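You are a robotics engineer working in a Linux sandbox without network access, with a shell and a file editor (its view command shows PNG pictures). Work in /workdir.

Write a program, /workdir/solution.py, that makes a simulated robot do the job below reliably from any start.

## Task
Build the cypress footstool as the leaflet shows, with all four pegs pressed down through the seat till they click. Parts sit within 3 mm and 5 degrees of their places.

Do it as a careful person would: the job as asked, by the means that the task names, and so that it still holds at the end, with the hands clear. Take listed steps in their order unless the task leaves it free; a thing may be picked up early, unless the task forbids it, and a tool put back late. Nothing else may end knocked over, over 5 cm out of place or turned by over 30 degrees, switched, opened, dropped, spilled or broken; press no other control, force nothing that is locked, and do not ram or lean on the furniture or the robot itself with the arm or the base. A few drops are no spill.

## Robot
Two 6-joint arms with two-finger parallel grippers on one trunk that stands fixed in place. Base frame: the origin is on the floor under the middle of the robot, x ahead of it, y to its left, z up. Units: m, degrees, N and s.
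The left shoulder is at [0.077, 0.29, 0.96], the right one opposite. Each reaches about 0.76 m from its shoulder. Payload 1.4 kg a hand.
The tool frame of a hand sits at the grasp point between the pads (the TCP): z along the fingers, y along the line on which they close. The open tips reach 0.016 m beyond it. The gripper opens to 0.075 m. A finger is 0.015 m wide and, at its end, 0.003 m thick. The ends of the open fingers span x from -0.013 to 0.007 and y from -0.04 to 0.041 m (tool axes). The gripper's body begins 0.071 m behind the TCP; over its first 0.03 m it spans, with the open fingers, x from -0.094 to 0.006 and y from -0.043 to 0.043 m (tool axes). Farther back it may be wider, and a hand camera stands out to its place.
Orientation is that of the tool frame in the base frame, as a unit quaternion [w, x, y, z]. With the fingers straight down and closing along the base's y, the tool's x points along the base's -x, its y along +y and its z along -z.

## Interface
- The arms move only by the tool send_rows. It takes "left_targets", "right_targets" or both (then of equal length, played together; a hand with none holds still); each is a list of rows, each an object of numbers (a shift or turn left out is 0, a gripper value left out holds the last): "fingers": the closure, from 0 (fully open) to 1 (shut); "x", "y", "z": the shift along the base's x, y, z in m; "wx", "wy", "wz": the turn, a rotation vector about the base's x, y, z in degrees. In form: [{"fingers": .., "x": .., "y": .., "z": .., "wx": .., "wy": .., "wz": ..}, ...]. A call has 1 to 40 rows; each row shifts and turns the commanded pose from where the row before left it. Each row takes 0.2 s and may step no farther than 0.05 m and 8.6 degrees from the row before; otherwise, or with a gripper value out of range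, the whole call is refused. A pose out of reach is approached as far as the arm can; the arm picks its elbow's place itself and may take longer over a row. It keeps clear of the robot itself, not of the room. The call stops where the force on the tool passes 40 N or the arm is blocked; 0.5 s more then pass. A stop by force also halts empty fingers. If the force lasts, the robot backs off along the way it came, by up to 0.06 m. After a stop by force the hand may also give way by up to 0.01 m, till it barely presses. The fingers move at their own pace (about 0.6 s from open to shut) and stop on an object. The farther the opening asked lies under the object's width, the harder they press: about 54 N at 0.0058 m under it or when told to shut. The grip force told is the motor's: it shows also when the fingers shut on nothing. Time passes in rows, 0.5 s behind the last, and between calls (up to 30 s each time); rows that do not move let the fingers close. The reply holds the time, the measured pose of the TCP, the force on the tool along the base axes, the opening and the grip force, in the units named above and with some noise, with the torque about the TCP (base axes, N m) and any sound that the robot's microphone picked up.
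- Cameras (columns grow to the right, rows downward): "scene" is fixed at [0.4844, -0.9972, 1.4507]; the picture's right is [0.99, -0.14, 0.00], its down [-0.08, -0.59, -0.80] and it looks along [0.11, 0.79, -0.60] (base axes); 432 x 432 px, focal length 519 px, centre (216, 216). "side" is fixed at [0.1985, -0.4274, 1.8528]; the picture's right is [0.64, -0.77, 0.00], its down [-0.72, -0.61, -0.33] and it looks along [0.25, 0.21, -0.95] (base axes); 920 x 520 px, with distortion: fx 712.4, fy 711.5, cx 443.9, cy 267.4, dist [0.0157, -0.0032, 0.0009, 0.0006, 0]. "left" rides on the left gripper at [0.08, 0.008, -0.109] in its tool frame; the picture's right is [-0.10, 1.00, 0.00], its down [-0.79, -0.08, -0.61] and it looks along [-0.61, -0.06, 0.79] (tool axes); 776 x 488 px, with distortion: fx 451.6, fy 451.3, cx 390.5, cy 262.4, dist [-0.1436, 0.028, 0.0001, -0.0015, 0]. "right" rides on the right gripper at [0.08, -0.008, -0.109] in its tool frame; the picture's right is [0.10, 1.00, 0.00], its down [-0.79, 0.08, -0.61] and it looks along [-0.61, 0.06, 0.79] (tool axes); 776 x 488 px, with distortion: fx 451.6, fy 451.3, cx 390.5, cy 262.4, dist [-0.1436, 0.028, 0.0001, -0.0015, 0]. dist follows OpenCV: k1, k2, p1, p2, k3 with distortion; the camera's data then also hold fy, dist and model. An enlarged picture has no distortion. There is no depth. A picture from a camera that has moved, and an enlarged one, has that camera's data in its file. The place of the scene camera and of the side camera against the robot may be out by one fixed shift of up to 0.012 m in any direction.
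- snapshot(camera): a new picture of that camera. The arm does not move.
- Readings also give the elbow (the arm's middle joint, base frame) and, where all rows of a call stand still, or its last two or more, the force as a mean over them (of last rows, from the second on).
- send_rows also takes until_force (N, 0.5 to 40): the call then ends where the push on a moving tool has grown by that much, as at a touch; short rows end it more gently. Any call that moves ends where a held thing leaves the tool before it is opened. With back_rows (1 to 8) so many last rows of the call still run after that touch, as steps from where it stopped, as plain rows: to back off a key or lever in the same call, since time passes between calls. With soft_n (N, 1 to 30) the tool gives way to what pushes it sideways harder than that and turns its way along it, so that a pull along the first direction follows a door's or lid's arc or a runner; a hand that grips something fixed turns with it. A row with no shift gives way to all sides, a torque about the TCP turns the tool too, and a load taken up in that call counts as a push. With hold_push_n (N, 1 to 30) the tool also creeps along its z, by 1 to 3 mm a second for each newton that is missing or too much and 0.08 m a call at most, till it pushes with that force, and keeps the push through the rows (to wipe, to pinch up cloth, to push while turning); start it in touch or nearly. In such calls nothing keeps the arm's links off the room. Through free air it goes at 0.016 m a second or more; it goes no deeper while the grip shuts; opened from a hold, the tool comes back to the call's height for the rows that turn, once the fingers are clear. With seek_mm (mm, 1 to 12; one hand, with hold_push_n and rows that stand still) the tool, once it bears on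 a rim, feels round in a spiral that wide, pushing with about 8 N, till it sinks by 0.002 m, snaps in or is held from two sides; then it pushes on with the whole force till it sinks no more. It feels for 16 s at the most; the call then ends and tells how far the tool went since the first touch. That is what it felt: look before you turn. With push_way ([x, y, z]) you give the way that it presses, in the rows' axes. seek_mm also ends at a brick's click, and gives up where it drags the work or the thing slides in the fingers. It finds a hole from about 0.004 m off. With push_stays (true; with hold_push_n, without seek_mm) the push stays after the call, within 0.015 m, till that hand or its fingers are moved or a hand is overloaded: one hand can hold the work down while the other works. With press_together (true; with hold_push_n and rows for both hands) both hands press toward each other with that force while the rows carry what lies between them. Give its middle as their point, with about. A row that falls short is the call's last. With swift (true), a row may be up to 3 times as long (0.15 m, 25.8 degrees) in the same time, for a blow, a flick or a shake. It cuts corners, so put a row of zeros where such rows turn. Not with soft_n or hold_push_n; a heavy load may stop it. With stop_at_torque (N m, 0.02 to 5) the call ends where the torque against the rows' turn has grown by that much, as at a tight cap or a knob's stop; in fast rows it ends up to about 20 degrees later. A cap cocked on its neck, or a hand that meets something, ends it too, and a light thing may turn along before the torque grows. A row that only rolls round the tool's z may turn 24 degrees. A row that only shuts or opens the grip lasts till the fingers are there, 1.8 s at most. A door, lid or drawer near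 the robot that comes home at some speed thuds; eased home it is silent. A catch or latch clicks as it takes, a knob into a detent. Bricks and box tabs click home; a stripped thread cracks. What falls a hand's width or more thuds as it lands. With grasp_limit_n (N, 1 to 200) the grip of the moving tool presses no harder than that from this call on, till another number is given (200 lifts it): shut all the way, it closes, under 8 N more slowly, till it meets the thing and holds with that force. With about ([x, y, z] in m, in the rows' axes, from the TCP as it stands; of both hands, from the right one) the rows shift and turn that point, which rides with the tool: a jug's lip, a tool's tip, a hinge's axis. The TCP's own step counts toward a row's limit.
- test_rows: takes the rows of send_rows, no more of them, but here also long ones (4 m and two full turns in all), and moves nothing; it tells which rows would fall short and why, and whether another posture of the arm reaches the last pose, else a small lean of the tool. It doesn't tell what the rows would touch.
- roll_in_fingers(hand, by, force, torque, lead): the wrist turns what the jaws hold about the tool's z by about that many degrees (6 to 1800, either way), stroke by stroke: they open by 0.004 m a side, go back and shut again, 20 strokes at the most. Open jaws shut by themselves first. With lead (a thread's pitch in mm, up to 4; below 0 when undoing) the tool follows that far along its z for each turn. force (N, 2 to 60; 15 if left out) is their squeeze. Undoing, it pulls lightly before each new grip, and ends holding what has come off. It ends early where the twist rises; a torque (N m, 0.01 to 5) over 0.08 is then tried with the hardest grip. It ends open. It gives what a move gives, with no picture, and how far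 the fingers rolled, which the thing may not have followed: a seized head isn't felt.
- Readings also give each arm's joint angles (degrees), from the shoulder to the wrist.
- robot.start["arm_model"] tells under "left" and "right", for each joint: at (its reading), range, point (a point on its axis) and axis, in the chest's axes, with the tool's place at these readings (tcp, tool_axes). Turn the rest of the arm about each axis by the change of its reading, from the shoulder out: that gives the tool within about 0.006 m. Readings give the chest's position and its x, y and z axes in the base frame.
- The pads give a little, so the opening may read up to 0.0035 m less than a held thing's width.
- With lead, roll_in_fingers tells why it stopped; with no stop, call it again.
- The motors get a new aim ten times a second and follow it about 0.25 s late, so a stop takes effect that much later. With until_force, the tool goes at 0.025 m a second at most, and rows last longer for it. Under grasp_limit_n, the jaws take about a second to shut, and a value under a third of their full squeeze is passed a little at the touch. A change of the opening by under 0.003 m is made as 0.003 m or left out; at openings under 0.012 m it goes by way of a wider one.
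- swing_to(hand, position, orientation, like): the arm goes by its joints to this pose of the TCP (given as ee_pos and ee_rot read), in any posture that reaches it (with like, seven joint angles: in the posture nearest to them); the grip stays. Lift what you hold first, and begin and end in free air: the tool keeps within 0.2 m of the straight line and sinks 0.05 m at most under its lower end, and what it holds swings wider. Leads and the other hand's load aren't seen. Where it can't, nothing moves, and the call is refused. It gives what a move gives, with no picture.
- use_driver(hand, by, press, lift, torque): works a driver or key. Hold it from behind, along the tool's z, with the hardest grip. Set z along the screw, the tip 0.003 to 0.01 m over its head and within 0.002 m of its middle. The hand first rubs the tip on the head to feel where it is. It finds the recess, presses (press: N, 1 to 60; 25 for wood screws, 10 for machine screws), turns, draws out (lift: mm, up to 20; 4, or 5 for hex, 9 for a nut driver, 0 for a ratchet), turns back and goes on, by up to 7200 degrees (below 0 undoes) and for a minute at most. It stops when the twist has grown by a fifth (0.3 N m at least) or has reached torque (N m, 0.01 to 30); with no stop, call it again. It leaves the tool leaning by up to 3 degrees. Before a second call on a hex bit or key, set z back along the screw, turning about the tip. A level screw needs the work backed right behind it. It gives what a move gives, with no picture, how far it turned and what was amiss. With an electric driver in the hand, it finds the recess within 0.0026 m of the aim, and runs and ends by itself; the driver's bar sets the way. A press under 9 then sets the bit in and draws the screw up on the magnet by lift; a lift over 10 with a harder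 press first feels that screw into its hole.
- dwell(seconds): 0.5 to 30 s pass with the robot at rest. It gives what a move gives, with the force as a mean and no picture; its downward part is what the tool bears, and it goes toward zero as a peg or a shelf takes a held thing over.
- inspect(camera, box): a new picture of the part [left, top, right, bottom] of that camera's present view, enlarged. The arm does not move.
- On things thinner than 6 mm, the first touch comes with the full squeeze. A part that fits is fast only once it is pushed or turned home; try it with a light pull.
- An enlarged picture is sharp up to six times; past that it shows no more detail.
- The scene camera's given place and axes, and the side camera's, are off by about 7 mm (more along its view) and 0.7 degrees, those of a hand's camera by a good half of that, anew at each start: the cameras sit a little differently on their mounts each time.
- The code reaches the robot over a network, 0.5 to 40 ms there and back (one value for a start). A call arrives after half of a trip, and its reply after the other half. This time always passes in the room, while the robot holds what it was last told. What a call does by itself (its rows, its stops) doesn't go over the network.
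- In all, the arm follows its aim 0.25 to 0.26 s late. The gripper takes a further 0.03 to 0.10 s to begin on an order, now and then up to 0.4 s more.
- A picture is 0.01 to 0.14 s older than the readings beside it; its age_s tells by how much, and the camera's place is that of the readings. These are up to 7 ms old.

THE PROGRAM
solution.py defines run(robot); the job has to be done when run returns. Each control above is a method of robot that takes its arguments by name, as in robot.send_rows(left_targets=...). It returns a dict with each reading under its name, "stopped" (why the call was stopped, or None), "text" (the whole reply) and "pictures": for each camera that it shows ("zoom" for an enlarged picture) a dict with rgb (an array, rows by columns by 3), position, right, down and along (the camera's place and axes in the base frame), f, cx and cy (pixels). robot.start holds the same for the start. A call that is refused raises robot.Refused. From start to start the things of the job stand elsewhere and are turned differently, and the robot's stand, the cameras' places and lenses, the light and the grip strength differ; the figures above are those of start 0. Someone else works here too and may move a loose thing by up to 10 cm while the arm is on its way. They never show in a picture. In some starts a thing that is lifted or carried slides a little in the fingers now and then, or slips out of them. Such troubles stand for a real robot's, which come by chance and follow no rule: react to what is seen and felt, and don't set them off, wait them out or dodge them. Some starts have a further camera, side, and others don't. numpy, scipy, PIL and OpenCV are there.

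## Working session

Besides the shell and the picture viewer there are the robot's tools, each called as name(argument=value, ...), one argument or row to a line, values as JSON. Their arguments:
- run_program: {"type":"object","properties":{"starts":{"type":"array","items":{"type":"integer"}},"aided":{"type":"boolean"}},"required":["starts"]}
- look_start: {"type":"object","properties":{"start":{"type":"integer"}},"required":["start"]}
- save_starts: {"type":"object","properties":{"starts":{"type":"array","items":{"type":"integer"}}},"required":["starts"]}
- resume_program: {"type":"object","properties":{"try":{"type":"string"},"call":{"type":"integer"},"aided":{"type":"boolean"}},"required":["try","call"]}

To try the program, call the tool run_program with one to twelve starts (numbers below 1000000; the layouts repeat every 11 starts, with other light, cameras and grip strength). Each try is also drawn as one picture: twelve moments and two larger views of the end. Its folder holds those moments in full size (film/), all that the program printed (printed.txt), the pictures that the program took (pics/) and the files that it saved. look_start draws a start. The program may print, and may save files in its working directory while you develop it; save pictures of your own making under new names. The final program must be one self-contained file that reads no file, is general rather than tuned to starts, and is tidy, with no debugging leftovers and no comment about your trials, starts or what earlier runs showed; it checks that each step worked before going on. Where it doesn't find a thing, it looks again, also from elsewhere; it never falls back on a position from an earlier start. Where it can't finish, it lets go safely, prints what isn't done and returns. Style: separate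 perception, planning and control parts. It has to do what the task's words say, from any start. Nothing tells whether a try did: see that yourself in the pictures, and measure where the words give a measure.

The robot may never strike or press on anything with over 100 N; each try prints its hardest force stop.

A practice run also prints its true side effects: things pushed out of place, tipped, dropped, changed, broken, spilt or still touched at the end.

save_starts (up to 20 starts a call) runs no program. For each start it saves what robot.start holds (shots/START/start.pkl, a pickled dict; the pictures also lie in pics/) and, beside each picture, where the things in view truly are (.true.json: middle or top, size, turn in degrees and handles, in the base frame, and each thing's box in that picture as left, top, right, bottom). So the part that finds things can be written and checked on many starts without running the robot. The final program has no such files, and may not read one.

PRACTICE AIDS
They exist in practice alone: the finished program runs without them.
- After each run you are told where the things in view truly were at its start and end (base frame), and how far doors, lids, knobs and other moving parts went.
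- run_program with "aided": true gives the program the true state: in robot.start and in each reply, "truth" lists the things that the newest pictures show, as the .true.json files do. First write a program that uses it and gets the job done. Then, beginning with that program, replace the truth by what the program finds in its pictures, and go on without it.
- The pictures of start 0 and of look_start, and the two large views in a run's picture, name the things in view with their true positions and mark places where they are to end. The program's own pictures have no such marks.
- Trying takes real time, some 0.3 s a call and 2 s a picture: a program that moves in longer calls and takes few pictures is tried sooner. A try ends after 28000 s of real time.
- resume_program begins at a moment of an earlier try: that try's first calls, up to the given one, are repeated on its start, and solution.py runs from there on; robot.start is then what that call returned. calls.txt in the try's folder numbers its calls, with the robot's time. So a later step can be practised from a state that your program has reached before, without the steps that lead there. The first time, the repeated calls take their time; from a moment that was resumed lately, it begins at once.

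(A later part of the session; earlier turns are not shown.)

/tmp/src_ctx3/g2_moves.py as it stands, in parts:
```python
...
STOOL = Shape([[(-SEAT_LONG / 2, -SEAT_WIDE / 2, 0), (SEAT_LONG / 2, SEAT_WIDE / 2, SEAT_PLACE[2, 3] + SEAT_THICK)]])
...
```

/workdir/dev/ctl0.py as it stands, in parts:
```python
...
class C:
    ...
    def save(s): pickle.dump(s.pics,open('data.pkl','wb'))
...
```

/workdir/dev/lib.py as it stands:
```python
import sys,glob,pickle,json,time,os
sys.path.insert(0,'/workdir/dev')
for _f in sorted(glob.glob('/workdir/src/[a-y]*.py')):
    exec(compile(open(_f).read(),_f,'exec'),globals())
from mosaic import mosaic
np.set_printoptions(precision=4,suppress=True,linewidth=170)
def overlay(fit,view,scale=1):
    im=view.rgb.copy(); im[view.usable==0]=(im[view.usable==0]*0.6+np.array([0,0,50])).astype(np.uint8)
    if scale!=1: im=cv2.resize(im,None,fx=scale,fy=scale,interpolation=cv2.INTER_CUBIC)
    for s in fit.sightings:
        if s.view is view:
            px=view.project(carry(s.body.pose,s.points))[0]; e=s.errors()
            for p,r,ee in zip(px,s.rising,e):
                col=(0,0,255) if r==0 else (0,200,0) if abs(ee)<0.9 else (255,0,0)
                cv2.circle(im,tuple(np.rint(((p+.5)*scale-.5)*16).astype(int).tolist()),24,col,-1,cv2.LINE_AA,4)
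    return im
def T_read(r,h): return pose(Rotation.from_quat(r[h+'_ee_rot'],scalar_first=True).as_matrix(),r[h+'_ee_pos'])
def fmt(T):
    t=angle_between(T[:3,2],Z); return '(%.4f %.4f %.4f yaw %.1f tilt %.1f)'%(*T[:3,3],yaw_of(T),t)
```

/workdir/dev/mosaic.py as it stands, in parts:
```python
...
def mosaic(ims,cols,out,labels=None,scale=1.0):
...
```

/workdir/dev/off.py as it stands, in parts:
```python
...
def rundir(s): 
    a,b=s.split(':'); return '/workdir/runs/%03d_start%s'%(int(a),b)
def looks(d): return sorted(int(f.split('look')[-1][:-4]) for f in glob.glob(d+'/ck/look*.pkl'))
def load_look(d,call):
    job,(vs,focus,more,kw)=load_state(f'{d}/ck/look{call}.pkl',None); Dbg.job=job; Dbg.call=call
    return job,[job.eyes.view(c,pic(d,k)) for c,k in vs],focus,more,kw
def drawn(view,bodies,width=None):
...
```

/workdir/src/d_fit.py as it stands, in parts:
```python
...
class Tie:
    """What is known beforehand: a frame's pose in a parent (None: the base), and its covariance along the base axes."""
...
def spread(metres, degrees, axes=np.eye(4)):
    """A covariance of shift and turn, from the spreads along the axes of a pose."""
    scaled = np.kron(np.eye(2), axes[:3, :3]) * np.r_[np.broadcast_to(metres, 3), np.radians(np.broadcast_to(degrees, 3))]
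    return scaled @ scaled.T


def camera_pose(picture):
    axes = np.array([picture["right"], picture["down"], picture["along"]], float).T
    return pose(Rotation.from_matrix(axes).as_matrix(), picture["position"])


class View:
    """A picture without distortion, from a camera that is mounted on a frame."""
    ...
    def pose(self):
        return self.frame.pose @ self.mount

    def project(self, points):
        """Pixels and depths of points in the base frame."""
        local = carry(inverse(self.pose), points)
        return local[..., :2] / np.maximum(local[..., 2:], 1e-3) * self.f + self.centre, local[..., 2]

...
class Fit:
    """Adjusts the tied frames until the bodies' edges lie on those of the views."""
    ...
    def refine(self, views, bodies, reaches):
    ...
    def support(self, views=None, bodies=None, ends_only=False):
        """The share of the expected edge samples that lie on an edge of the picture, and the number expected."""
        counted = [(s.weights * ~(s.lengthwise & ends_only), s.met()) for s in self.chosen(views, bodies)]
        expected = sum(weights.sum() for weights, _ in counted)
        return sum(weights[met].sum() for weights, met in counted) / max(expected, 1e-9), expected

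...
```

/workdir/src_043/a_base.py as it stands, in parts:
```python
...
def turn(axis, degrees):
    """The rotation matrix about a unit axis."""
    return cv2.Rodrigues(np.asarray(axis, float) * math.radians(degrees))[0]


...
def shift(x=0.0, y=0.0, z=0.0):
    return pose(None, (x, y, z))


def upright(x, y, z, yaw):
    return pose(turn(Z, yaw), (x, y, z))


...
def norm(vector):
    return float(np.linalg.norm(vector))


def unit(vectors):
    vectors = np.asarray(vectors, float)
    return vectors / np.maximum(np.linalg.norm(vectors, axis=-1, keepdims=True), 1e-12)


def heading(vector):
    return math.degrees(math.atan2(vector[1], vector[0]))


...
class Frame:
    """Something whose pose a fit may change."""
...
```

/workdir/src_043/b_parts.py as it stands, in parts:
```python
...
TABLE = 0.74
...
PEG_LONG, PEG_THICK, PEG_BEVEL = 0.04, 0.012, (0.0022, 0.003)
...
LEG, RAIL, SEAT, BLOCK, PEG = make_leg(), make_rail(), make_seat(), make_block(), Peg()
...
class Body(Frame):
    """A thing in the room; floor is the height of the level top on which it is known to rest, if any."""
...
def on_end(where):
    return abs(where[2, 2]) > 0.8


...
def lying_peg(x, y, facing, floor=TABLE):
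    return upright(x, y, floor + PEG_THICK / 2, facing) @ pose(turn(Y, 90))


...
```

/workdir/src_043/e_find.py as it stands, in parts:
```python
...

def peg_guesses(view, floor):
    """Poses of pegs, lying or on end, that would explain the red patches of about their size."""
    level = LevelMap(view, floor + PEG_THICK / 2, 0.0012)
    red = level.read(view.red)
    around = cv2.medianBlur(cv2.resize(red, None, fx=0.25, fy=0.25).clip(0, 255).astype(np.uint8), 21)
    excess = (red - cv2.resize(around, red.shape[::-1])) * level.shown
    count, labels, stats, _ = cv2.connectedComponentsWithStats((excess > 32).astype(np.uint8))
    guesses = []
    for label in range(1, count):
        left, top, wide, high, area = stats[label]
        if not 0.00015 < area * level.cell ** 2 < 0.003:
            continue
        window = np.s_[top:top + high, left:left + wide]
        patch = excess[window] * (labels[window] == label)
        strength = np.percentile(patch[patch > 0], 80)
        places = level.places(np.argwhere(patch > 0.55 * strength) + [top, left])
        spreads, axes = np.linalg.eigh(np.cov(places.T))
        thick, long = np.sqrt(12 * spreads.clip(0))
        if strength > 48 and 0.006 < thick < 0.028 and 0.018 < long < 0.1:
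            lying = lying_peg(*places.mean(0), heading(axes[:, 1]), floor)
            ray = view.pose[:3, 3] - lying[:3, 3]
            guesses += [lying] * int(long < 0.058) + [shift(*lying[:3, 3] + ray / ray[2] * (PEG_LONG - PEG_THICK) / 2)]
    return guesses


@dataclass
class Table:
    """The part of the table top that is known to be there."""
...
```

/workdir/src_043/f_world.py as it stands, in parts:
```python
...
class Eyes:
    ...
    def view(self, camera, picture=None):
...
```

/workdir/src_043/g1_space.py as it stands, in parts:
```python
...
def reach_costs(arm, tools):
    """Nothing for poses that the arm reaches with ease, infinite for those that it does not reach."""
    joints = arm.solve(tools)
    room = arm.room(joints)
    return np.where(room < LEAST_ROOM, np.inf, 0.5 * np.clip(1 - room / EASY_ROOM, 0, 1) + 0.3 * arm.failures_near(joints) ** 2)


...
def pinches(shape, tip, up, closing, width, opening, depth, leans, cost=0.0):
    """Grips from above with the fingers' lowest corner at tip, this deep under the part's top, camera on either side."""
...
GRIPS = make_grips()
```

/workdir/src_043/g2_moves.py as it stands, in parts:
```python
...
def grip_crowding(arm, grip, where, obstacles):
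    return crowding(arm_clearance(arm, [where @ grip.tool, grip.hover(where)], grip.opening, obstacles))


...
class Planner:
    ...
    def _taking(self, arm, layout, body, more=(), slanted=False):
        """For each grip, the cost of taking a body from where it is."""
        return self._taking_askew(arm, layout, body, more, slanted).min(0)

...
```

View /workdir/view/m1.png

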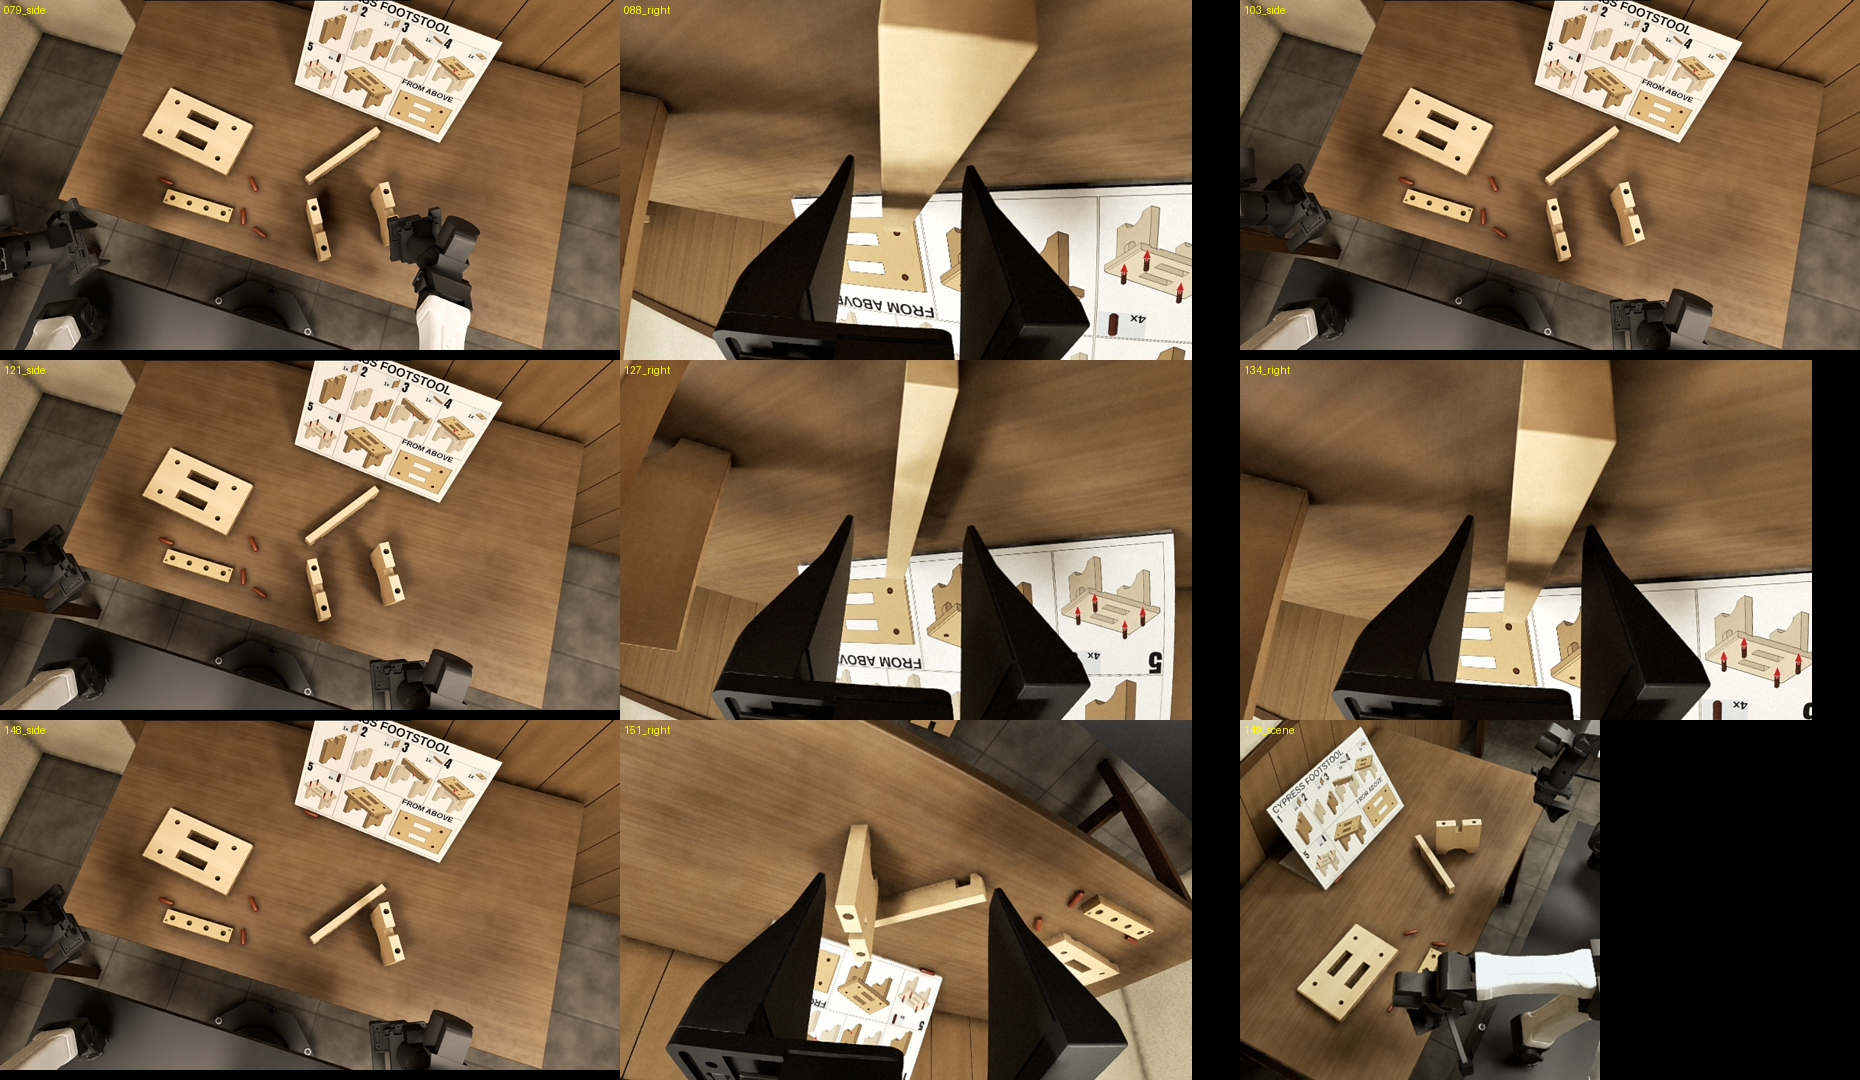

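```bash
cd /workdir; dev/ed <<'E'
sub('e_','''def peg_guesses(view, floor):
''','''def peg_heap(patch, cell):
    """Yields the cells and headings of the lying pegs that, one after another, best fill a patch made by several that touch."""
    offsets = np.moveaxis(np.indices((43, 43)) - 21, 0, -1) * cell
    yaws = np.arange(0, 180, 6)
    beyond = np.array([(np.abs(offsets @ turn(Z, yaw)[:2, :2]) - (PEG_LONG / 2, PEG_THICK / 2)).max(2) for yaw in yaws])
    stencils = np.where(beyond < 0, 1.0, -0.7 * (beyond < 0.003)) * cell ** 2 / (PEG_LONG * PEG_THICK)
    patch = np.pad(patch.astype(float), 21)
    for _ in range(3):
        scores = np.array([cv2.filter2D(patch, -1, stencil)[21:-21, 21:-21] for stencil in stencils])
        way, row, column = np.unravel_index(scores.argmax(), scores.shape)
        if scores.max() < 0.5:
            return
        yield np.array([row, column]), yaws[way]
        patch[row:row + 43, column:column + 43] *= beyond[way] > 0


def peg_guesses(view, floor):
''')
sub('e_','''        places = level.places(np.argwhere(patch > 0.55 * strength) + [top, left])
''','''        patch = patch > 0.55 * strength
        places = level.places(np.argwhere(patch) + [top, left])
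''')
sub('e_','''    return guesses


@dataclass
class Table''','''        if strength > 48 and long < 0.1 and len(places) * level.cell ** 2 > 1.4 * PEG_LONG * PEG_THICK:
            heap = list(peg_heap(patch, level.cell))
            guesses += [lying_peg(*level.places(cells + [top, left]), yaw, floor) for cells, yaw in heap if len(heap) > 1]
    return guesses


@dataclass
class Table''')
E
python dev/build.py; cd dev; export OMP_NUM_THREADS=1; cat > t22.py <<'E'
from off import *
d='/workdir/runs/044_start166'
ims=[];labels=[]
for n in ['556_side','569_side','557_scene','558_left','559_right','562_right','575_right','588_right']:
    p=json.load(open(f'{d}/pics/{n}.json')); p['rgb']=cv2.imread(f'{d}/pics/{n}.png')[:,:,::-1].copy()
    v=View(p,Frame(camera_pose(p)))
    t=time.time(); g=peg_guesses(v,TABLE); t=time.time()-t
    bodies=[]
    print(n,len(g),'%.2fs'%t)
    for x in g:
        if norm(x[:2,3]-(0.338,-0.01))<0.06:
            b=Body(PEG,x); fit=Fit([v],[Tie(b,b.pose,spread((.005,.005,.004),(.5,.5,.3/PEG.radius)))],[])
            s=fit.refine([v],[b],(4,3)).refine([v],[b],(4,2.5)).support()
            print('   ',np.round(x[:3,3],3),on_end(x),'->',np.round(b.middle,4),'%.0f'%heading(b.pose[:3,2]),np.round(s,2))
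            if not on_end(x): bodies.append(b)
    im=drawn(v,bodies); c=v.project(np.array([0.338,-0.01,TABLE]))[0].astype(int); r=int(0.07*v.f/norm(v.pose[:3,3]-(0.338,-0.01,TABLE)))
    ims.append(cv2.resize(im[max(c[1]-r,0):c[1]+r,max(c[0]-r,0):c[0]+r],(230,230))); labels.append(n)
mosaic(ims,8,'/workdir/view/m1.png',labels)
E
python t22.py; sed -n '/^def hand_skin/,/^class WayFinder/p' ../src/g1_space.py; cat t18.py; sed -n '/def follow/,/def push_down/p' ../src/h_control.py
```

```text
3195 lines
556_side 12 0.68s
    [ 0.327 -0.009  0.76 ] True -> [ 0.3289 -0.0134  0.7604] -151 [ 0.71 12.46]
    [0.33  0.001 0.746] False -> [0.3299 0.0017 0.746 ] 48 [ 1.   14.44]
    [ 0.32  -0.025  0.746] False -> [ 0.3195 -0.0248  0.7461] 45 [ 0.87 14.35]
569_side 12 0.46s
    [ 0.327 -0.009  0.76 ] True -> [ 0.329  -0.0131  0.7603] 172 [ 0.57 12.46]
    [0.33  0.001 0.746] False -> [0.3298 0.0016 0.7461] 48 [ 1.   14.44]
    [ 0.32  -0.025  0.746] False -> [ 0.3196 -0.0248  0.7463] 44 [ 0.87 14.35]
557_scene 2 0.22s
    [ 0.354 -0.009  0.746] False -> [ 0.3522 -0.0091  0.7457] 59 [0.67 6.37]
    [ 0.348 -0.024  0.76 ] True -> [ 0.3481 -0.025   0.7595] -91 [0.53 6.87]
558_left 3 0.22s
    [0.334 0.01  0.76 ] True -> [0.3342 0.0102 0.7598] -170 [ 0.12 17.25]
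559_right 5 0.27s
    [ 0.332 -0.044  0.76 ] True -> [ 0.3324 -0.0445  0.7602] 142 [ 0.31 22.04]
    [ 0.334 -0.044  0.746] False -> [ 0.3351 -0.0429  0.7474] 48 [ 0.78 20.73]
    [ 0.344 -0.018  0.746] False -> [ 0.345  -0.016   0.7461] 51 [ 0.43 19.73]
562_right 3 0.25s
    [ 0.344 -0.     0.76 ] True -> [ 0.3433 -0.002   0.7597] 132 [ 0.22 27.71]
    [0.354 0.019 0.746] False -> [0.3506 0.0156 0.7497] 49 [ 0.92 31.5 ]
    [ 0.344 -0.008  0.746] False -> [ 0.3403 -0.0124  0.752 ] 48 [ 0.89 34.29]
575_right 3 0.28s
    [ 0.344 -0.001  0.76 ] True -> [ 0.3447 -0.0014  0.7599] 143 [ 0.2  27.86]
    [0.354 0.018 0.746] False -> [0.3509 0.015  0.7496] 49 [ 0.97 31.93]
    [ 0.344 -0.01   0.746] False -> [ 0.3406 -0.0129  0.7526] 47 [ 0.88 34.78]
588_right 3 0.32s
    [ 0.343 -0.001  0.76 ] True -> [ 0.3425 -0.0029  0.7578] -89 [ 0.26 28.43]
    [0.354 0.019 0.746] False -> [0.3506 0.0157 0.7488] 49 [ 0.87 31.76]
    [ 0.344 -0.01   0.746] False -> [ 0.3407 -0.0124  0.7505] 47 [ 0.84 34.52]
def hand_skin(opening):
    """Points on a hand, in the tool frame, and the room that each needs."""
    groups = [(lump_points(finger_lumps(opening), 0.011), 0.003), (lump_points(palm_lumps(opening), 0.02), 0.007),
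              (lump_points(CAMERA_LUMPS + MOTOR_LUMPS, 0.026), 0.008)]
    return np.vstack([points for points, _ in groups]), np.concatenate([np.full(len(points), room) for points, room in groups])


@cache
def outer_skin(shape):
    return lump_points([box_lump(shape.low, shape.high)], 0.014)


HAND_CORNERS = np.array([(x, side * y, z) for x, y, z in ((0.108, 0.02, -0.107), (0.008, 0.04, -0.058), (-0.096, 0.04, -0.058))
                         for side in (-1, 1)])
ARM_SKINS = {link: lump_points([ARM_LUMPS[link]], 0.05) for link in (2, 3)}
HAND_BLOCK = Shape([[(-0.096, -0.06, -0.2), (0.01, 0.06, FINGER_REACH)], [(0.0, -0.02, -0.14), (0.108, 0.02, -0.107)]])
ARM_BLOCKS = {link: Shape([[corners[0, 0, 0], corners[1, 1, 1]]]) for link, corners in ARM_LUMPS.items()}


def arm_obstacles(arm, joints=None):
    links = arm.links(joints)
    return [(HAND_BLOCK, links[-1])] + [(block, links[link]) for link, block in ARM_BLOCKS.items()]


def link_clearances(links, obstacles):
    """The clearance of the forearm and the wrist, for each of some postures."""
    points = np.concatenate([spread_over(links[link], skin) for link, skin in ARM_SKINS.items()], -2)
    return clearances(points, obstacles).min(-1) - 0.01


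def arm_clearance(arm, tools, opening, obstacles):
    """The least clearance of an arm with its tool at these poses. The fingers may touch the table."""
    skin, room = hand_skin(opening)
    points = spread_over(np.asarray(tools), skin)
    above = np.where(room > 0.005, points[..., 2] - TABLE - room, np.where(points[..., 2] < TABLE - 0.001, -1, AMPLE))
    least = min(np.minimum(clearances(points, obstacles) - room, above).min(), AMPLE)
    return least if least < 0 else min(least, link_clearances(arm.links(arm.solve(tools)), obstacles).min())


def reach_costs(arm, tools):
    """Nothing for poses that the arm reaches with ease, infinite for those that it does not reach."""
    joints = arm.solve(tools)
    room = arm.room(joints)
    return np.where(room < LEAST_ROOM, np.inf, 0.5 * np.clip(1 - room / EASY_ROOM, 0, 1) + 0.3 * arm.failures_near(joints) ** 2)


class WayFinder:
"""Plan after a look: python t18.py RUN:START LOOKCALL"""
from t17 import *
from plan1 import describe
t=time.time()
try:
    job.review(); pr=job.progress; steps=pr.steps(e.bodies); L=job.layout()
    for m in pl.plan(L,pr.site,steps):
        print('  ',m.arm.hand,NAMES[m.body.shape],type(m).__name__,fp(m.goal),f_(carry(m.goal,m.body.shape.middle),1000,0),'place' if getattr(m,'place',None) is not None else '','%.1f'%m.cost,'%.0fs'%(time.time()-t),flush=True)
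except NoPlan as x: print('NOPLAN',x,'%.0fs'%(time.time()-t))
    def follow(self, arm, corners, opening=None):
        """Goes through these joint readings in free air."""
        pace = (0.045, 8.0) if arm.load is None else (0.022, 6.5)
        readings = [reading for pair in zip([arm.joints, *corners], corners) for reading in eased(tool_pose(arm.hand, np.linspace(*pair, 25)), *pace)]
        reply = self.send(arm, readings, opening)
        if reply["stopped"] or distance(arm.reading, readings[-1])[0] > 0.02:
            raise Mishap(f"the {arm.hand} arm did not arrive: {reply['stopped']}")

    def reading_for(self, arm, tool):
        joints = arm.solve(tool)
        if joint_room(joints) < -5:
            arm.failures.append(arm.joints)
            raise Mishap(f"the {arm.hand} arm cannot reach its aim")
        return tool_pose(arm.hand, joints)

    def slide(self, arm, tools, step=0.015, **options):
        """Goes straight to a true pose, or through several; gives the reply."""
        stops, readings = [self.reading_for(arm, tool) for tool in np.reshape(tools, (-1, 4, 4))], []
        for start, goal in zip([arm.reading, *stops], stops):
            length, angle = distance(start, goal)
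            count = math.ceil(max(length / step, angle / 5, 1))
            readings += [between(start, goal, (k + 1) / count) for k in range(count)]
        return self.send(arm, readings, **options)

    def settle(self, arm, tool, within, points=np.zeros((1, 3)), tries=4):
        """Goes straight through free air, and corrects till some points of the tool are read this near to their aims.

        Gives False, and takes its push back, if the tool comes to rest on something.
        """
        lag = 0.0
        for k in range(tries):
            aim = between(arm.tool.pose, tool, 0.6 if k else 1.0)
            wary = {"until_force": BLOCKED} if arm.tool.pose[2, 3] - tool[2, 3] > 0.015 else {}
            reply = self.slide(arm, aim, **wary)
            if reply["stopped"]:
                raise Mishap(f"the {arm.hand} arm was stopped: {reply['stopped']}")
            lag += arm.tool.pose[2, 3] - aim[2, 3]
            if lag > HELD_UP:
                self.slide(arm, raised(arm.tool.pose, lag))
                return False
            if miss(arm.tool.pose, tool, points) < within:
                break
        return True

    def push_down(self, arm, tip, deepest):
```

View /workdir/view/m1.png

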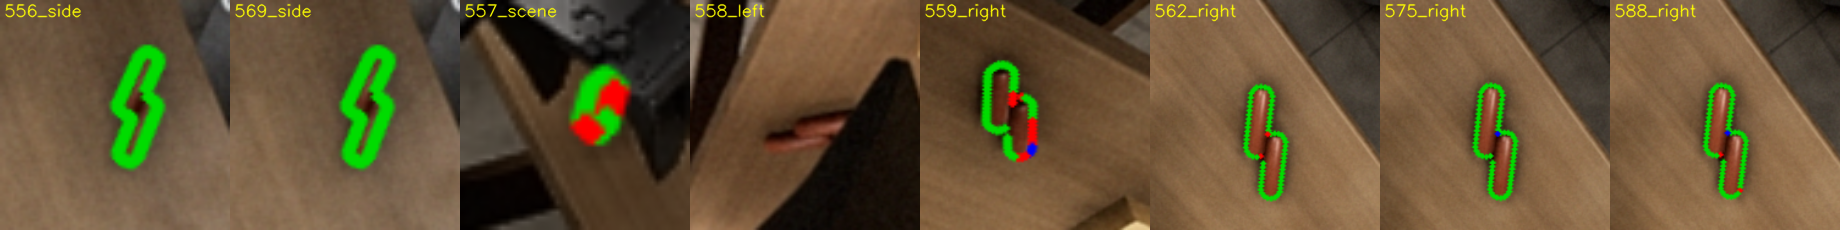

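```bash
cd /workdir; dev/ed <<'E'
cut('e_','''        if strength > 48 and 0.006 < thick''','''    return guesses


@dataclass
class Table''','''        if strength <= 48 or long >= 0.1:
            continue
        lying = lying_peg(*places.mean(0), heading(axes[:, 1]), floor)
        ray = view.pose[:3, 3] - lying[:3, 3]
        if 0.006 < thick < 0.028 and long > 0.018:
            guesses += [lying] * int(long < 0.058) + [shift(*lying[:3, 3] + ray / ray[2] * (PEG_LONG - PEG_THICK) / 2)]
        if len(places) * level.cell ** 2 * unit(ray)[2] > 1.3 * PEG_LONG * PEG_THICK:
            heap = list(peg_heap(patch, level.cell))
            guesses += [lying_peg(*level.places(cells + [top, left]), yaw, floor) for cells, yaw in heap if len(heap) > 1]
''')
sub('h_','''did not arrive: {reply['stopped']}")''','''did not arrive: {reply['stopped'] or 'it fell short'}")''')
E
sed -n '/^def peg_guesses/,/^class Table/p' src/e_find.py | tail -24; python dev/build.py; cd dev; export OMP_NUM_THREADS=1; python t22.py | grep -v True; ls ../runs/042_start233/ck | sort -V | grep look | tail -3; cat > t23.py <<'E'
from off import *
from plan1 import describe
d=rundir('042:233'); c=looks(d)[-1]
job,views,focus,more,kw=load_look(d,c); e=job.eyes; pl=Planner(job.arms,e.table); pl.table.low[0]=0.30
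for a in job.arms: a.load=None
site=upright(0.469,-0.251,TABLE,-15); stool=Body(STOOL,site)
print([ (round(g.width,3),g.opening) for g in GRIPS[PEG]])
for x,y,yaw in ((0.333,-0.024,45),(0.42,0.1,100),(0.5,-0.02,170),(0.55,0.2,20)):
  for stag,gap in ((0.026,0.012),(0.013,0.012),(0,0.012),(0,0.017),(0.04,0.0),(0.01,0.02)):
    u=turn(Z,yaw); p=np.array([x,y,0])+u@(stag,gap,0)
    A=Body(PEG,lying_peg(x,y,yaw,TABLE)); B=Body(PEG,lying_peg(p[0],p[1],yaw,TABLE))
    L={stool:site,A:A.pose,B:B.pose}
    out=[]
    for b in (A,B):
        out.append(min((round(float(c),2),a.hand[0],k) for a in job.arms for k,c in enumerate(pl._taking(a,L,b))))
    print(x,y,yaw,stag,gap,out)
E
python t23.py; sed -n '/    def plan(self/,/    def handiest_turn/p;/    def _detour/,/    def _staging/p' ../src/g2_moves.py | head -80; grep -n "def grip_crowding" -A10 ../src/g2_moves.py
```

```text
        left, top, wide, high, area = stats[label]
        if not 0.00015 < area * level.cell ** 2 < 0.003:
            continue
        window = np.s_[top:top + high, left:left + wide]
        patch = excess[window] * (labels[window] == label)
        strength = np.percentile(patch[patch > 0], 80)
        patch = patch > 0.55 * strength
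        places = level.places(np.argwhere(patch) + [top, left])
        spreads, axes = np.linalg.eigh(np.cov(places.T))
        thick, long = np.sqrt(12 * spreads.clip(0))
        if strength <= 48 or long >= 0.1:
            continue
        lying = lying_peg(*places.mean(0), heading(axes[:, 1]), floor)
        ray = view.pose[:3, 3] - lying[:3, 3]
        if 0.006 < thick < 0.028 and long > 0.018:
            guesses += [lying] * int(long < 0.058) + [shift(*lying[:3, 3] + ray / ray[2] * (PEG_LONG - PEG_THICK) / 2)]
        if len(places) * level.cell ** 2 * unit(ray)[2] > 1.3 * PEG_LONG * PEG_THICK:
            heap = list(peg_heap(patch, level.cell))
            guesses += [lying_peg(*level.places(cells + [top, left]), yaw, floor) for cells, yaw in heap if len(heap) > 1]
    return guesses


@dataclass
class Table:
3197 lines
556_side 12 0.50s
    [0.33  0.001 0.746] False -> [0.3299 0.0017 0.746 ] 48 [ 1.   14.44]
    [ 0.32  -0.025  0.746] False -> [ 0.3195 -0.0248  0.7461] 45 [ 0.87 14.35]
569_side 12 0.53s
    [0.33  0.001 0.746] False -> [0.3298 0.0016 0.7461] 48 [ 1.   14.44]
    [ 0.32  -0.025  0.746] False -> [ 0.3196 -0.0248  0.7463] 44 [ 0.87 14.35]
557_scene 2 0.12s
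    [ 0.354 -0.009  0.746] False -> [ 0.3522 -0.0091  0.7457] 59 [0.67 6.37]
558_left 3 0.13s
559_right 3 0.11s
562_right 3 0.21s
    [0.354 0.019 0.746] False -> [0.3506 0.0156 0.7497] 49 [ 0.92 31.5 ]
    [ 0.344 -0.008  0.746] False -> [ 0.3403 -0.0124  0.752 ] 48 [ 0.89 34.29]
575_right 3 0.24s
    [0.354 0.018 0.746] False -> [0.3509 0.015  0.7496] 49 [ 0.97 31.93]
    [ 0.344 -0.01   0.746] False -> [ 0.3406 -0.0129  0.7526] 47 [ 0.88 34.78]
588_right 3 0.24s
    [0.354 0.019 0.746] False -> [0.3506 0.0157 0.7488] 49 [ 0.87 31.76]
    [ 0.344 -0.01   0.746] False -> [ 0.3407 -0.0124  0.7505] 47 [ 0.84 34.52]
look363.pkl
look369.pkl
look377.pkl
[(0.012, 0.032), (0.012, 0.032), (0.012, 0.032), (0.012, 0.032), (0.012, 0.032), (0.012, 0.032), (0.012, 0.032), (0.012, 0.032), (0.012, 0.022), (0.012, 0.022), (0.012, 0.022), (0.012, 0.022), (0.012, 0.022), (0.012, 0.022), (0.012, 0.022), (0.012, 0.022), (0.04, 0.058), (0.04, 0.058), (0.04, 0.058), (0.04, 0.058), (0.04, 0.058), (0.04, 0.058), (0.04, 0.058), (0.04, 0.058)]
0.333 -0.024 45 0.026 0.012 [(0.58, 'r', 6), (0.6, 'l', 7)]
0.333 -0.024 45 0.013 0.012 [(inf, 'l', 0), (inf, 'l', 0)]
0.333 -0.024 45 0 0.012 [(0.27, 'l', 17), (0.27, 'l', 17)]
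0.333 -0.024 45 0 0.017 [(0.23, 'r', 16), (0.23, 'r', 20)]
0.333 -0.024 45 0.04 0.0 [(0.0, 'r', 2), (0.0, 'l', 0)]
0.333 -0.024 45 0.01 0.02 [(0.34, 'r', 16), (0.34, 'l', 18)]
0.42 0.1 100 0.026 0.012 [(0.28, 'r', 6), (0.28, 'l', 7)]
0.42 0.1 100 0.013 0.012 [(inf, 'l', 0), (inf, 'l', 0)]
0.42 0.1 100 0 0.012 [(0.27, 'l', 16), (0.27, 'l', 16)]
0.42 0.1 100 0 0.017 [(0.23, 'l', 16), (0.22, 'l', 19)]
0.42 0.1 100 0.04 0.0 [(0.0, 'l', 3), (0.0, 'l', 5)]
0.42 0.1 100 0.01 0.02 [(0.34, 'l', 16), (0.3, 'l', 19)]
0.5 -0.02 170 0.026 0.012 [(inf, 'l', 0), (0.28, 'l', 7)]
0.5 -0.02 170 0.013 0.012 [(inf, 'l', 0), (inf, 'l', 0)]
0.5 -0.02 170 0 0.012 [(0.27, 'l', 22), (0.27, 'l', 22)]
0.5 -0.02 170 0 0.017 [(0.22, 'l', 23), (0.27, 'l', 22)]
0.5 -0.02 170 0.04 0.0 [(0.07, 'l', 4), (0.0, 'l', 5)]
0.5 -0.02 170 0.01 0.02 [(0.3, 'l', 23), (inf, 'l', 0)]
0.55 0.2 20 0.026 0.012 [(0.28, 'l', 6), (inf, 'l', 0)]
0.55 0.2 20 0.013 0.012 [(inf, 'l', 0), (inf, 'l', 0)]
0.55 0.2 20 0 0.012 [(0.27, 'l', 16), (0.27, 'l', 16)]
0.55 0.2 20 0 0.017 [(0.23, 'l', 16), (0.22, 'l', 19)]
0.55 0.2 20 0.04 0.0 [(0.0, 'l', 2), (0.07, 'l', 1)]
0.55 0.2 20 0.01 0.02 [(0.34, 'l', 16), (0.3, 'l', 19)]
    def plan(self, layout, site, steps):
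        """Yields the moves that finish the stool: the steps in their order, each after those that make room."""
        layout, steps = dict(layout), list(steps)
        while steps:
            yield from self._making_room(layout, site, steps)
            choices = [(step, self._direct(layout, site, step)) for step in (steps if steps[0].body.shape is PEG else steps[:1])]
            for step, move in sorted(choices, key=lambda pair: pair[1].cost if pair[1] else np.inf):
                moves, trial = [], dict(layout)
                for _ in range(3):
                    cost = move.cost if move else np.inf
                    if cost < 1.4 + HAND_OVER or not (detour := self._detour(trial, site, step, [], cost)):
                        break
                    moves += self._done(trial, detour)
                    move = self._direct(trial, site, step)
                if move:
                    break
            else:
                raise NoPlan(f"no hand can bring the {NAMES[step.body.shape]} to its place")
            yield from self._done(layout, moves + [move])
            if step.body.shape is PEG:
                del layout[step.body]
            steps = [Step(other.body, [place for place in other.places if place is not move.place]) for other in steps if other is not step]

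    def handiest_turn(self, layout, peg):
    def _detour(self, layout, site, step, built, limit):
        """Moves that leave a part where a hand can take it straight into the stool, once these parts are built."""
        body = step.body
        moves = self._draw_near(layout, site, body, built) or self._hand_over(layout, site, step, built, limit)
        if moves or body.shape is PEG or np.isfinite(limit):
            return moves
        moves = self._hand_over(without_pegs(layout), site, step, built, limit)
        return moves and self._after_clearing(layout, site, moves[0], [(body.shape, moves[0].goal)], 0.016)

    def _after_clearing(self, layout, site, move, needed, gap):
        """A move, after those that take away what lies within a gap of the room it needs; nothing unless all that is pegs."""
        moves, cleared = [], dict(layout)
        blocking = [body for body in layout if body is not move.body and floor_gaps(body.shape, [layout[body]], needed)[0] < gap]
        if any(body.shape is not PEG for body in blocking):
            return []
        for peg in blocking:
            moves += self._done(cleared, self._hand_over(cleared, site, Step(peg, HOLE_PLACES), [(STOOL_ROOM, site), *needed], np.inf))
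        return moves + [move] if len(moves) == len(blocking) else []

    def _hand_over(self, layout, site, step, built, limit):
        """The move, if one costs less than the limit, that puts a part down on a free spot from which it can go into the stool."""
        body, grips = step.body, GRIPS[step.body.shape]
        grip_costs = grip_tables(body.shape)[2]
        takes = np.array([self._taking(arm, layout, body) for arm in self.arms]) + grip_costs / 2
        others = standing(layout, body)
        puts = np.array([self._putting(arm, site, step, built or others) for arm in self.arms]) + grip_costs
        fallen = bool(body.shape is not PEG and layout[body][2, 2] < 0.9)
        spots, reach = self._spots(body.shape, fallen)
        usable = np.flatnonzero(np.isfinite(reach + takes[:, None]).any((0, 2)) & np.isfinite(reach + puts[:, None]).any((0, 2)) | fallen)
        gaps = floor_gaps(body.shape, spots[usable], others + built + [(STOOL_ROOM, site)])
        spots, reach, gaps = spots[usable[gaps > 0.015]], reach[:, usable[gaps > 0.015]], gaps[gaps > 0.015]
        if len(spots) == 0:
            return []
        for _ in range(2 * fallen):
            onward = (reach + puts[:, None]).min((0, 2)) + HAND_OVER
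            puts = np.minimum(puts, (reach + onward[:, None]).min(1) + grip_costs / 2)
        downs, ups = reach + takes[:, None], 2 * reach + puts[:, None]
        for options, obstacles in ((ups, others + built), (downs, others)):
            spot, grip = np.nonzero(np.isfinite(options).any(0))
            blocked = clearances(spread_over(spots[spot] @ grip_tables(body.shape)[0][grip], HAND_CORNERS), obstacles).min(1) < 0.012
            options[:, spot[blocked], grip[blocked]] = np.inf
        costs = downs.min((0, 2)) + ups.min((0, 2)) + 12 * np.maximum(0.045 - gaps, 0)
        costs += 0.5 * np.linalg.norm(spots[:, :2, 3] - layout[body][:2, 3], axis=1)
        costs += (body.shape is PEG) * self._edge_costs(spots[:, 0, 3] - PEG_LONG / 2, 0.06)
        costs += fallen * self._edge_costs(spots[:, 0, 3], 2 * (spots[:, 2, 3] - TABLE))
        chosen = {}

        def crowding_at(spot):
            extra = 0
            for options, obstacles, weight in ((ups, others + built, 2), (downs, others, 1)):
                chosen[spot], cost = cheapest(options[:, spot], lambda arm, k: weight * grip_crowding(self.arms[arm], grips[k], spots[spot], obstacles), 6)
                extra += cost - options[:, spot].min()
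                if np.isinf(extra):
                    break
            return extra

129:def grip_crowding(arm, grip, where, obstacles):
130-    return crowding(arm_clearance(arm, [where @ grip.tool, grip.hover(where)], grip.opening, obstacles))
131-
132-
133-def cheapest(costs, extra, tries=60):
134-    """The index and sum for which costs plus a slowly computed extra is least; (None, infinity) if there is none."""
135-    best, least = None, np.inf
136-    for flat in np.argsort(costs, axis=None)[:tries]:
137-        index = np.unravel_index(flat, costs.shape)
138-        if costs[index] >= least:
139-            break
```

```bash
cd /workdir; dev/ed <<'E'
sub('g1','''(0, 15, 28, 38), 0.4)
''','''(0, 15, 28, 38), 0.4)
    for aside in (-0.005, 0.005):  # to keep clear of a peg that lies alongside
        peg += pinches(PEG, bottom + Y * aside, -X, Z, PEG_LONG, 0.058, PEG_THICK, (0,), 1.6)
''')
E
python dev/build.py; cd dev; export OMP_NUM_THREADS=1; (python t23.py | grep " 0.01[03]* 0.0" ) & head -20 surv1.py; sed -n '/^def finger_lumps/,/^def palm_lumps/p' ../src/c_arm.py; wait
```

```text
3199 lines
from det1 import *
class Fake:
    def __init__(s,D): s.start=D['start']; s.D=D
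    def snapshot(s,camera): return {'pictures':{camera:s.D['pics'][camera]}}
def survey(i,side=True):
    D=pickle.load(open(f'/workdir/runs/005_start{i}/survey.pkl','rb'))
    if not side: del D['start']['pictures']['side']
    R=Fake(D); arms=[Arm(h,R.start) for h in SIDES]; E=Eyes(R,arms)
    for a in arms: a.read(D['read']); E.on_hand[a].calibrate([D['pics'][a.hand],R.start['pictures'][a.hand]])
    views=[E.view(c) for c in E.fixed+list(E.on_hand.values())]
    E.take_stock(views); return E,views
def top_picture(E,views):
    acc=None
    for v in views[::-1]:
        L=LevelMap(v,TABLE,0.003); im=L.read(v.rgb); im[~L.shown]=0
        acc=im if acc is None else np.where(L.shown[...,None],im,acc)
    im=np.ascontiguousarray(acc[::-1,::-1])
    def px(p): return (int((SEARCH_HIGH[1]-p[1])/0.003),int((SEARCH_HIGH[0]-p[0])/0.003))
    for b in E.bodies+[E.leaflet]*(E.leaflet is not None): cv2.polylines(im,[np.array([px(q) for q in footprints(b.shape,[b.pose])[0]])],True,(255,0,255),1)
    cv2.rectangle(im,px(E.table.low),px(E.table.high),(0,255,255),1); return im
def finger_lumps(opening):
    cuts = [(-0.008, 0.007, 0.003, FINGER_REACH), (-0.029, 0.008, 0.0065, -0.012), (-0.058, 0.008, 0.02, -0.045)]
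    ends = [(back, front, opening / 2 - 0.0005, opening / 2 + thick, z) for back, front, thick, z in cuts]
    return [lump(a, b) * [1, side, 1] for a, b in zip(ends, ends[1:]) for side in (-1, 1)]


def palm_lumps(opening):
0.333 -0.024 45 0.013 0.012 [(inf, 'l', 0), (inf, 'l', 0)]
0.333 -0.024 45 0.01 0.02 [(0.21, 'r', 24), (0.14, 'r', 27)]
0.42 0.1 100 0.013 0.012 [(inf, 'l', 0), (inf, 'l', 0)]
0.42 0.1 100 0.01 0.02 [(0.14, 'l', 24), (0.3, 'l', 19)]
0.5 -0.02 170 0.013 0.012 [(0.78, 'l', 24), (inf, 'l', 0)]
0.5 -0.02 170 0.01 0.02 [(0.3, 'l', 23), (inf, 'l', 0)]
0.55 0.2 20 0.013 0.012 [(0.46, 'l', 24), (inf, 'l', 0)]
0.55 0.2 20 0.01 0.02 [(0.14, 'l', 24), (0.3, 'l', 19)]
```

View /workdir/runs/044_start165/film.png

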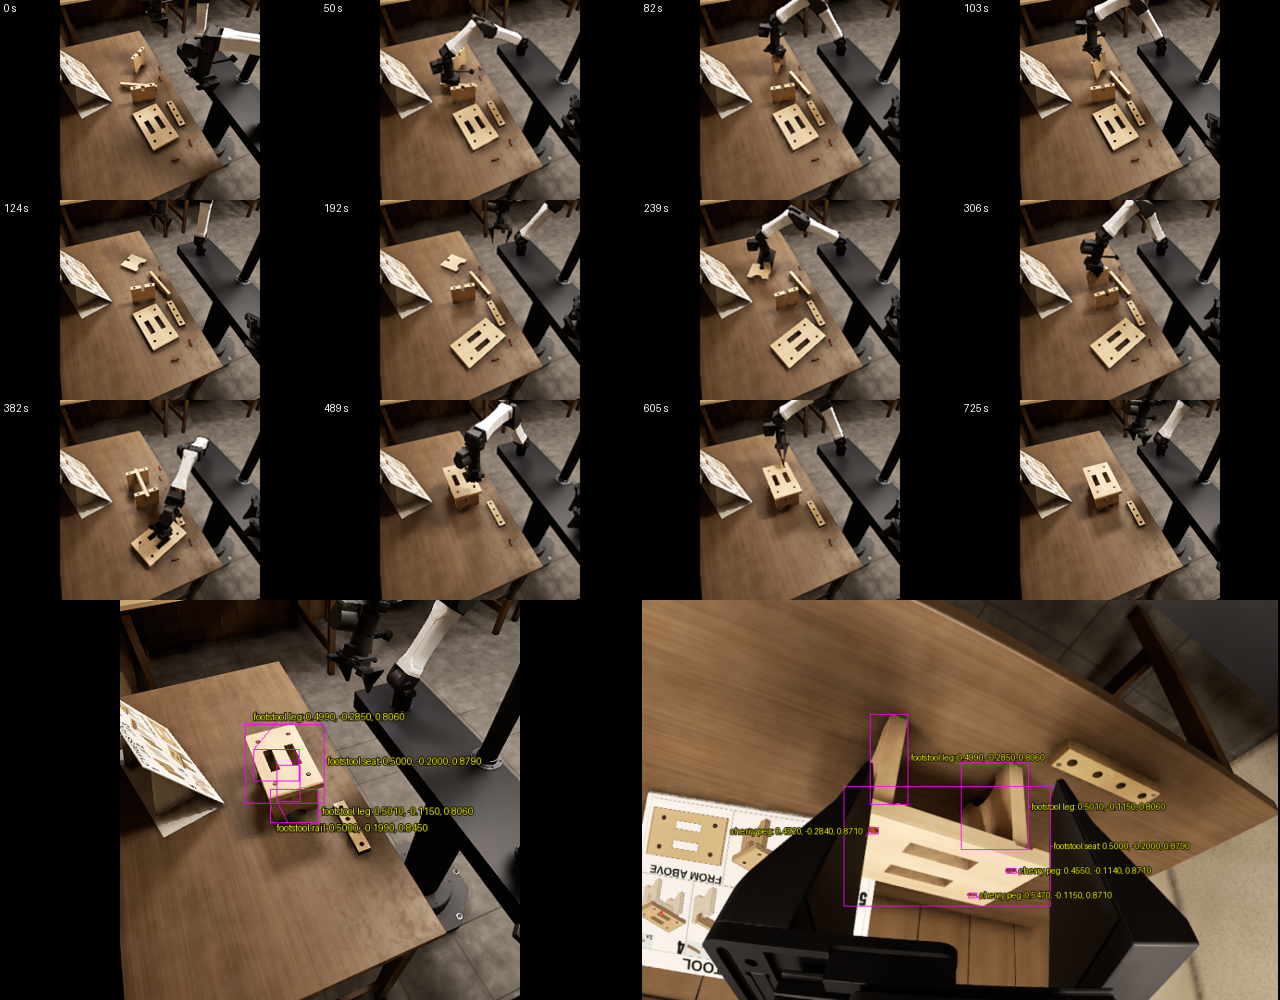

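```bash
cd /workdir/dev; export OMP_NUM_THREADS=1; cat > t24.py <<'E'
from off import *
d=rundir('042:233'); c=looks(d)[-1]
job,views,focus,more,kw=load_look(d,c); e=job.eyes
for a in job.arms: a.load=None
bottom = X * (PEG_THICK / 2 - 0.0003)
rng=np.random.default_rng(0)
cases=[(rng.uniform(.33,.6),rng.uniform(-.35,.35),rng.uniform(0,360),rng.uniform(0.005,0.022)) for _ in range(40)]
res={}
for aside in (0.005,0.0065):
  for lean in (-15,0,15,28):
    gs=[g for s in (-1,1) for g in pinches(PEG,bottom+Y*aside*s,-X,Z,PEG_LONG,0.058,PEG_THICK,(lean,),1.6)]
    ok=[]
    for x,y,yaw,stag in cases:
        p=np.array([x,y,0])+turn(Z,yaw)@(stag,0.012,0)
        P=[lying_peg(x,y,yaw,TABLE),lying_peg(p[0],p[1],yaw,TABLE)]
        ok.append(any(np.isfinite(reach_costs(a,np.array([P[i]@g.tool]))[0]) and np.isfinite(grip_crowding(a,g,P[i],[(PEG,P[1-i])])) for i in (0,1) for a in job.arms for g in gs))
    res[aside,lean]=np.array(ok); print(aside,lean,len(gs),sum(ok))
print((res[0.005,0]|res[0.005,28]).sum(),(res[0.005,0]|res[0.005,15]).sum())
E
python t24.py; cd ..; python - <<'E'
from PIL import Image
im=Image.open('runs/044_start165/film/11_725s.png'); print(im.size)
import glob
f=sorted(glob.glob('runs/044_start165/pics/*_right.png'))[-1]
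a=im.crop((130,130,240,240)).resize((550,550),Image.BICUBIC)
b=Image.open(f).convert('RGB')
o=Image.new('RGB',(1330,550)); o.paste(a,(0,0)); o.paste(b,(554,0)); o.save('view/m1.png')
E
```

```text
0.005 -15 4 30
0.005 0 4 14
0.005 15 4 6
0.005 28 4 8
0.0065 -15 4 30
0.0065 0 4 31
0.0065 15 4 39
0.0065 28 4 40
17 16
(640, 400)
```

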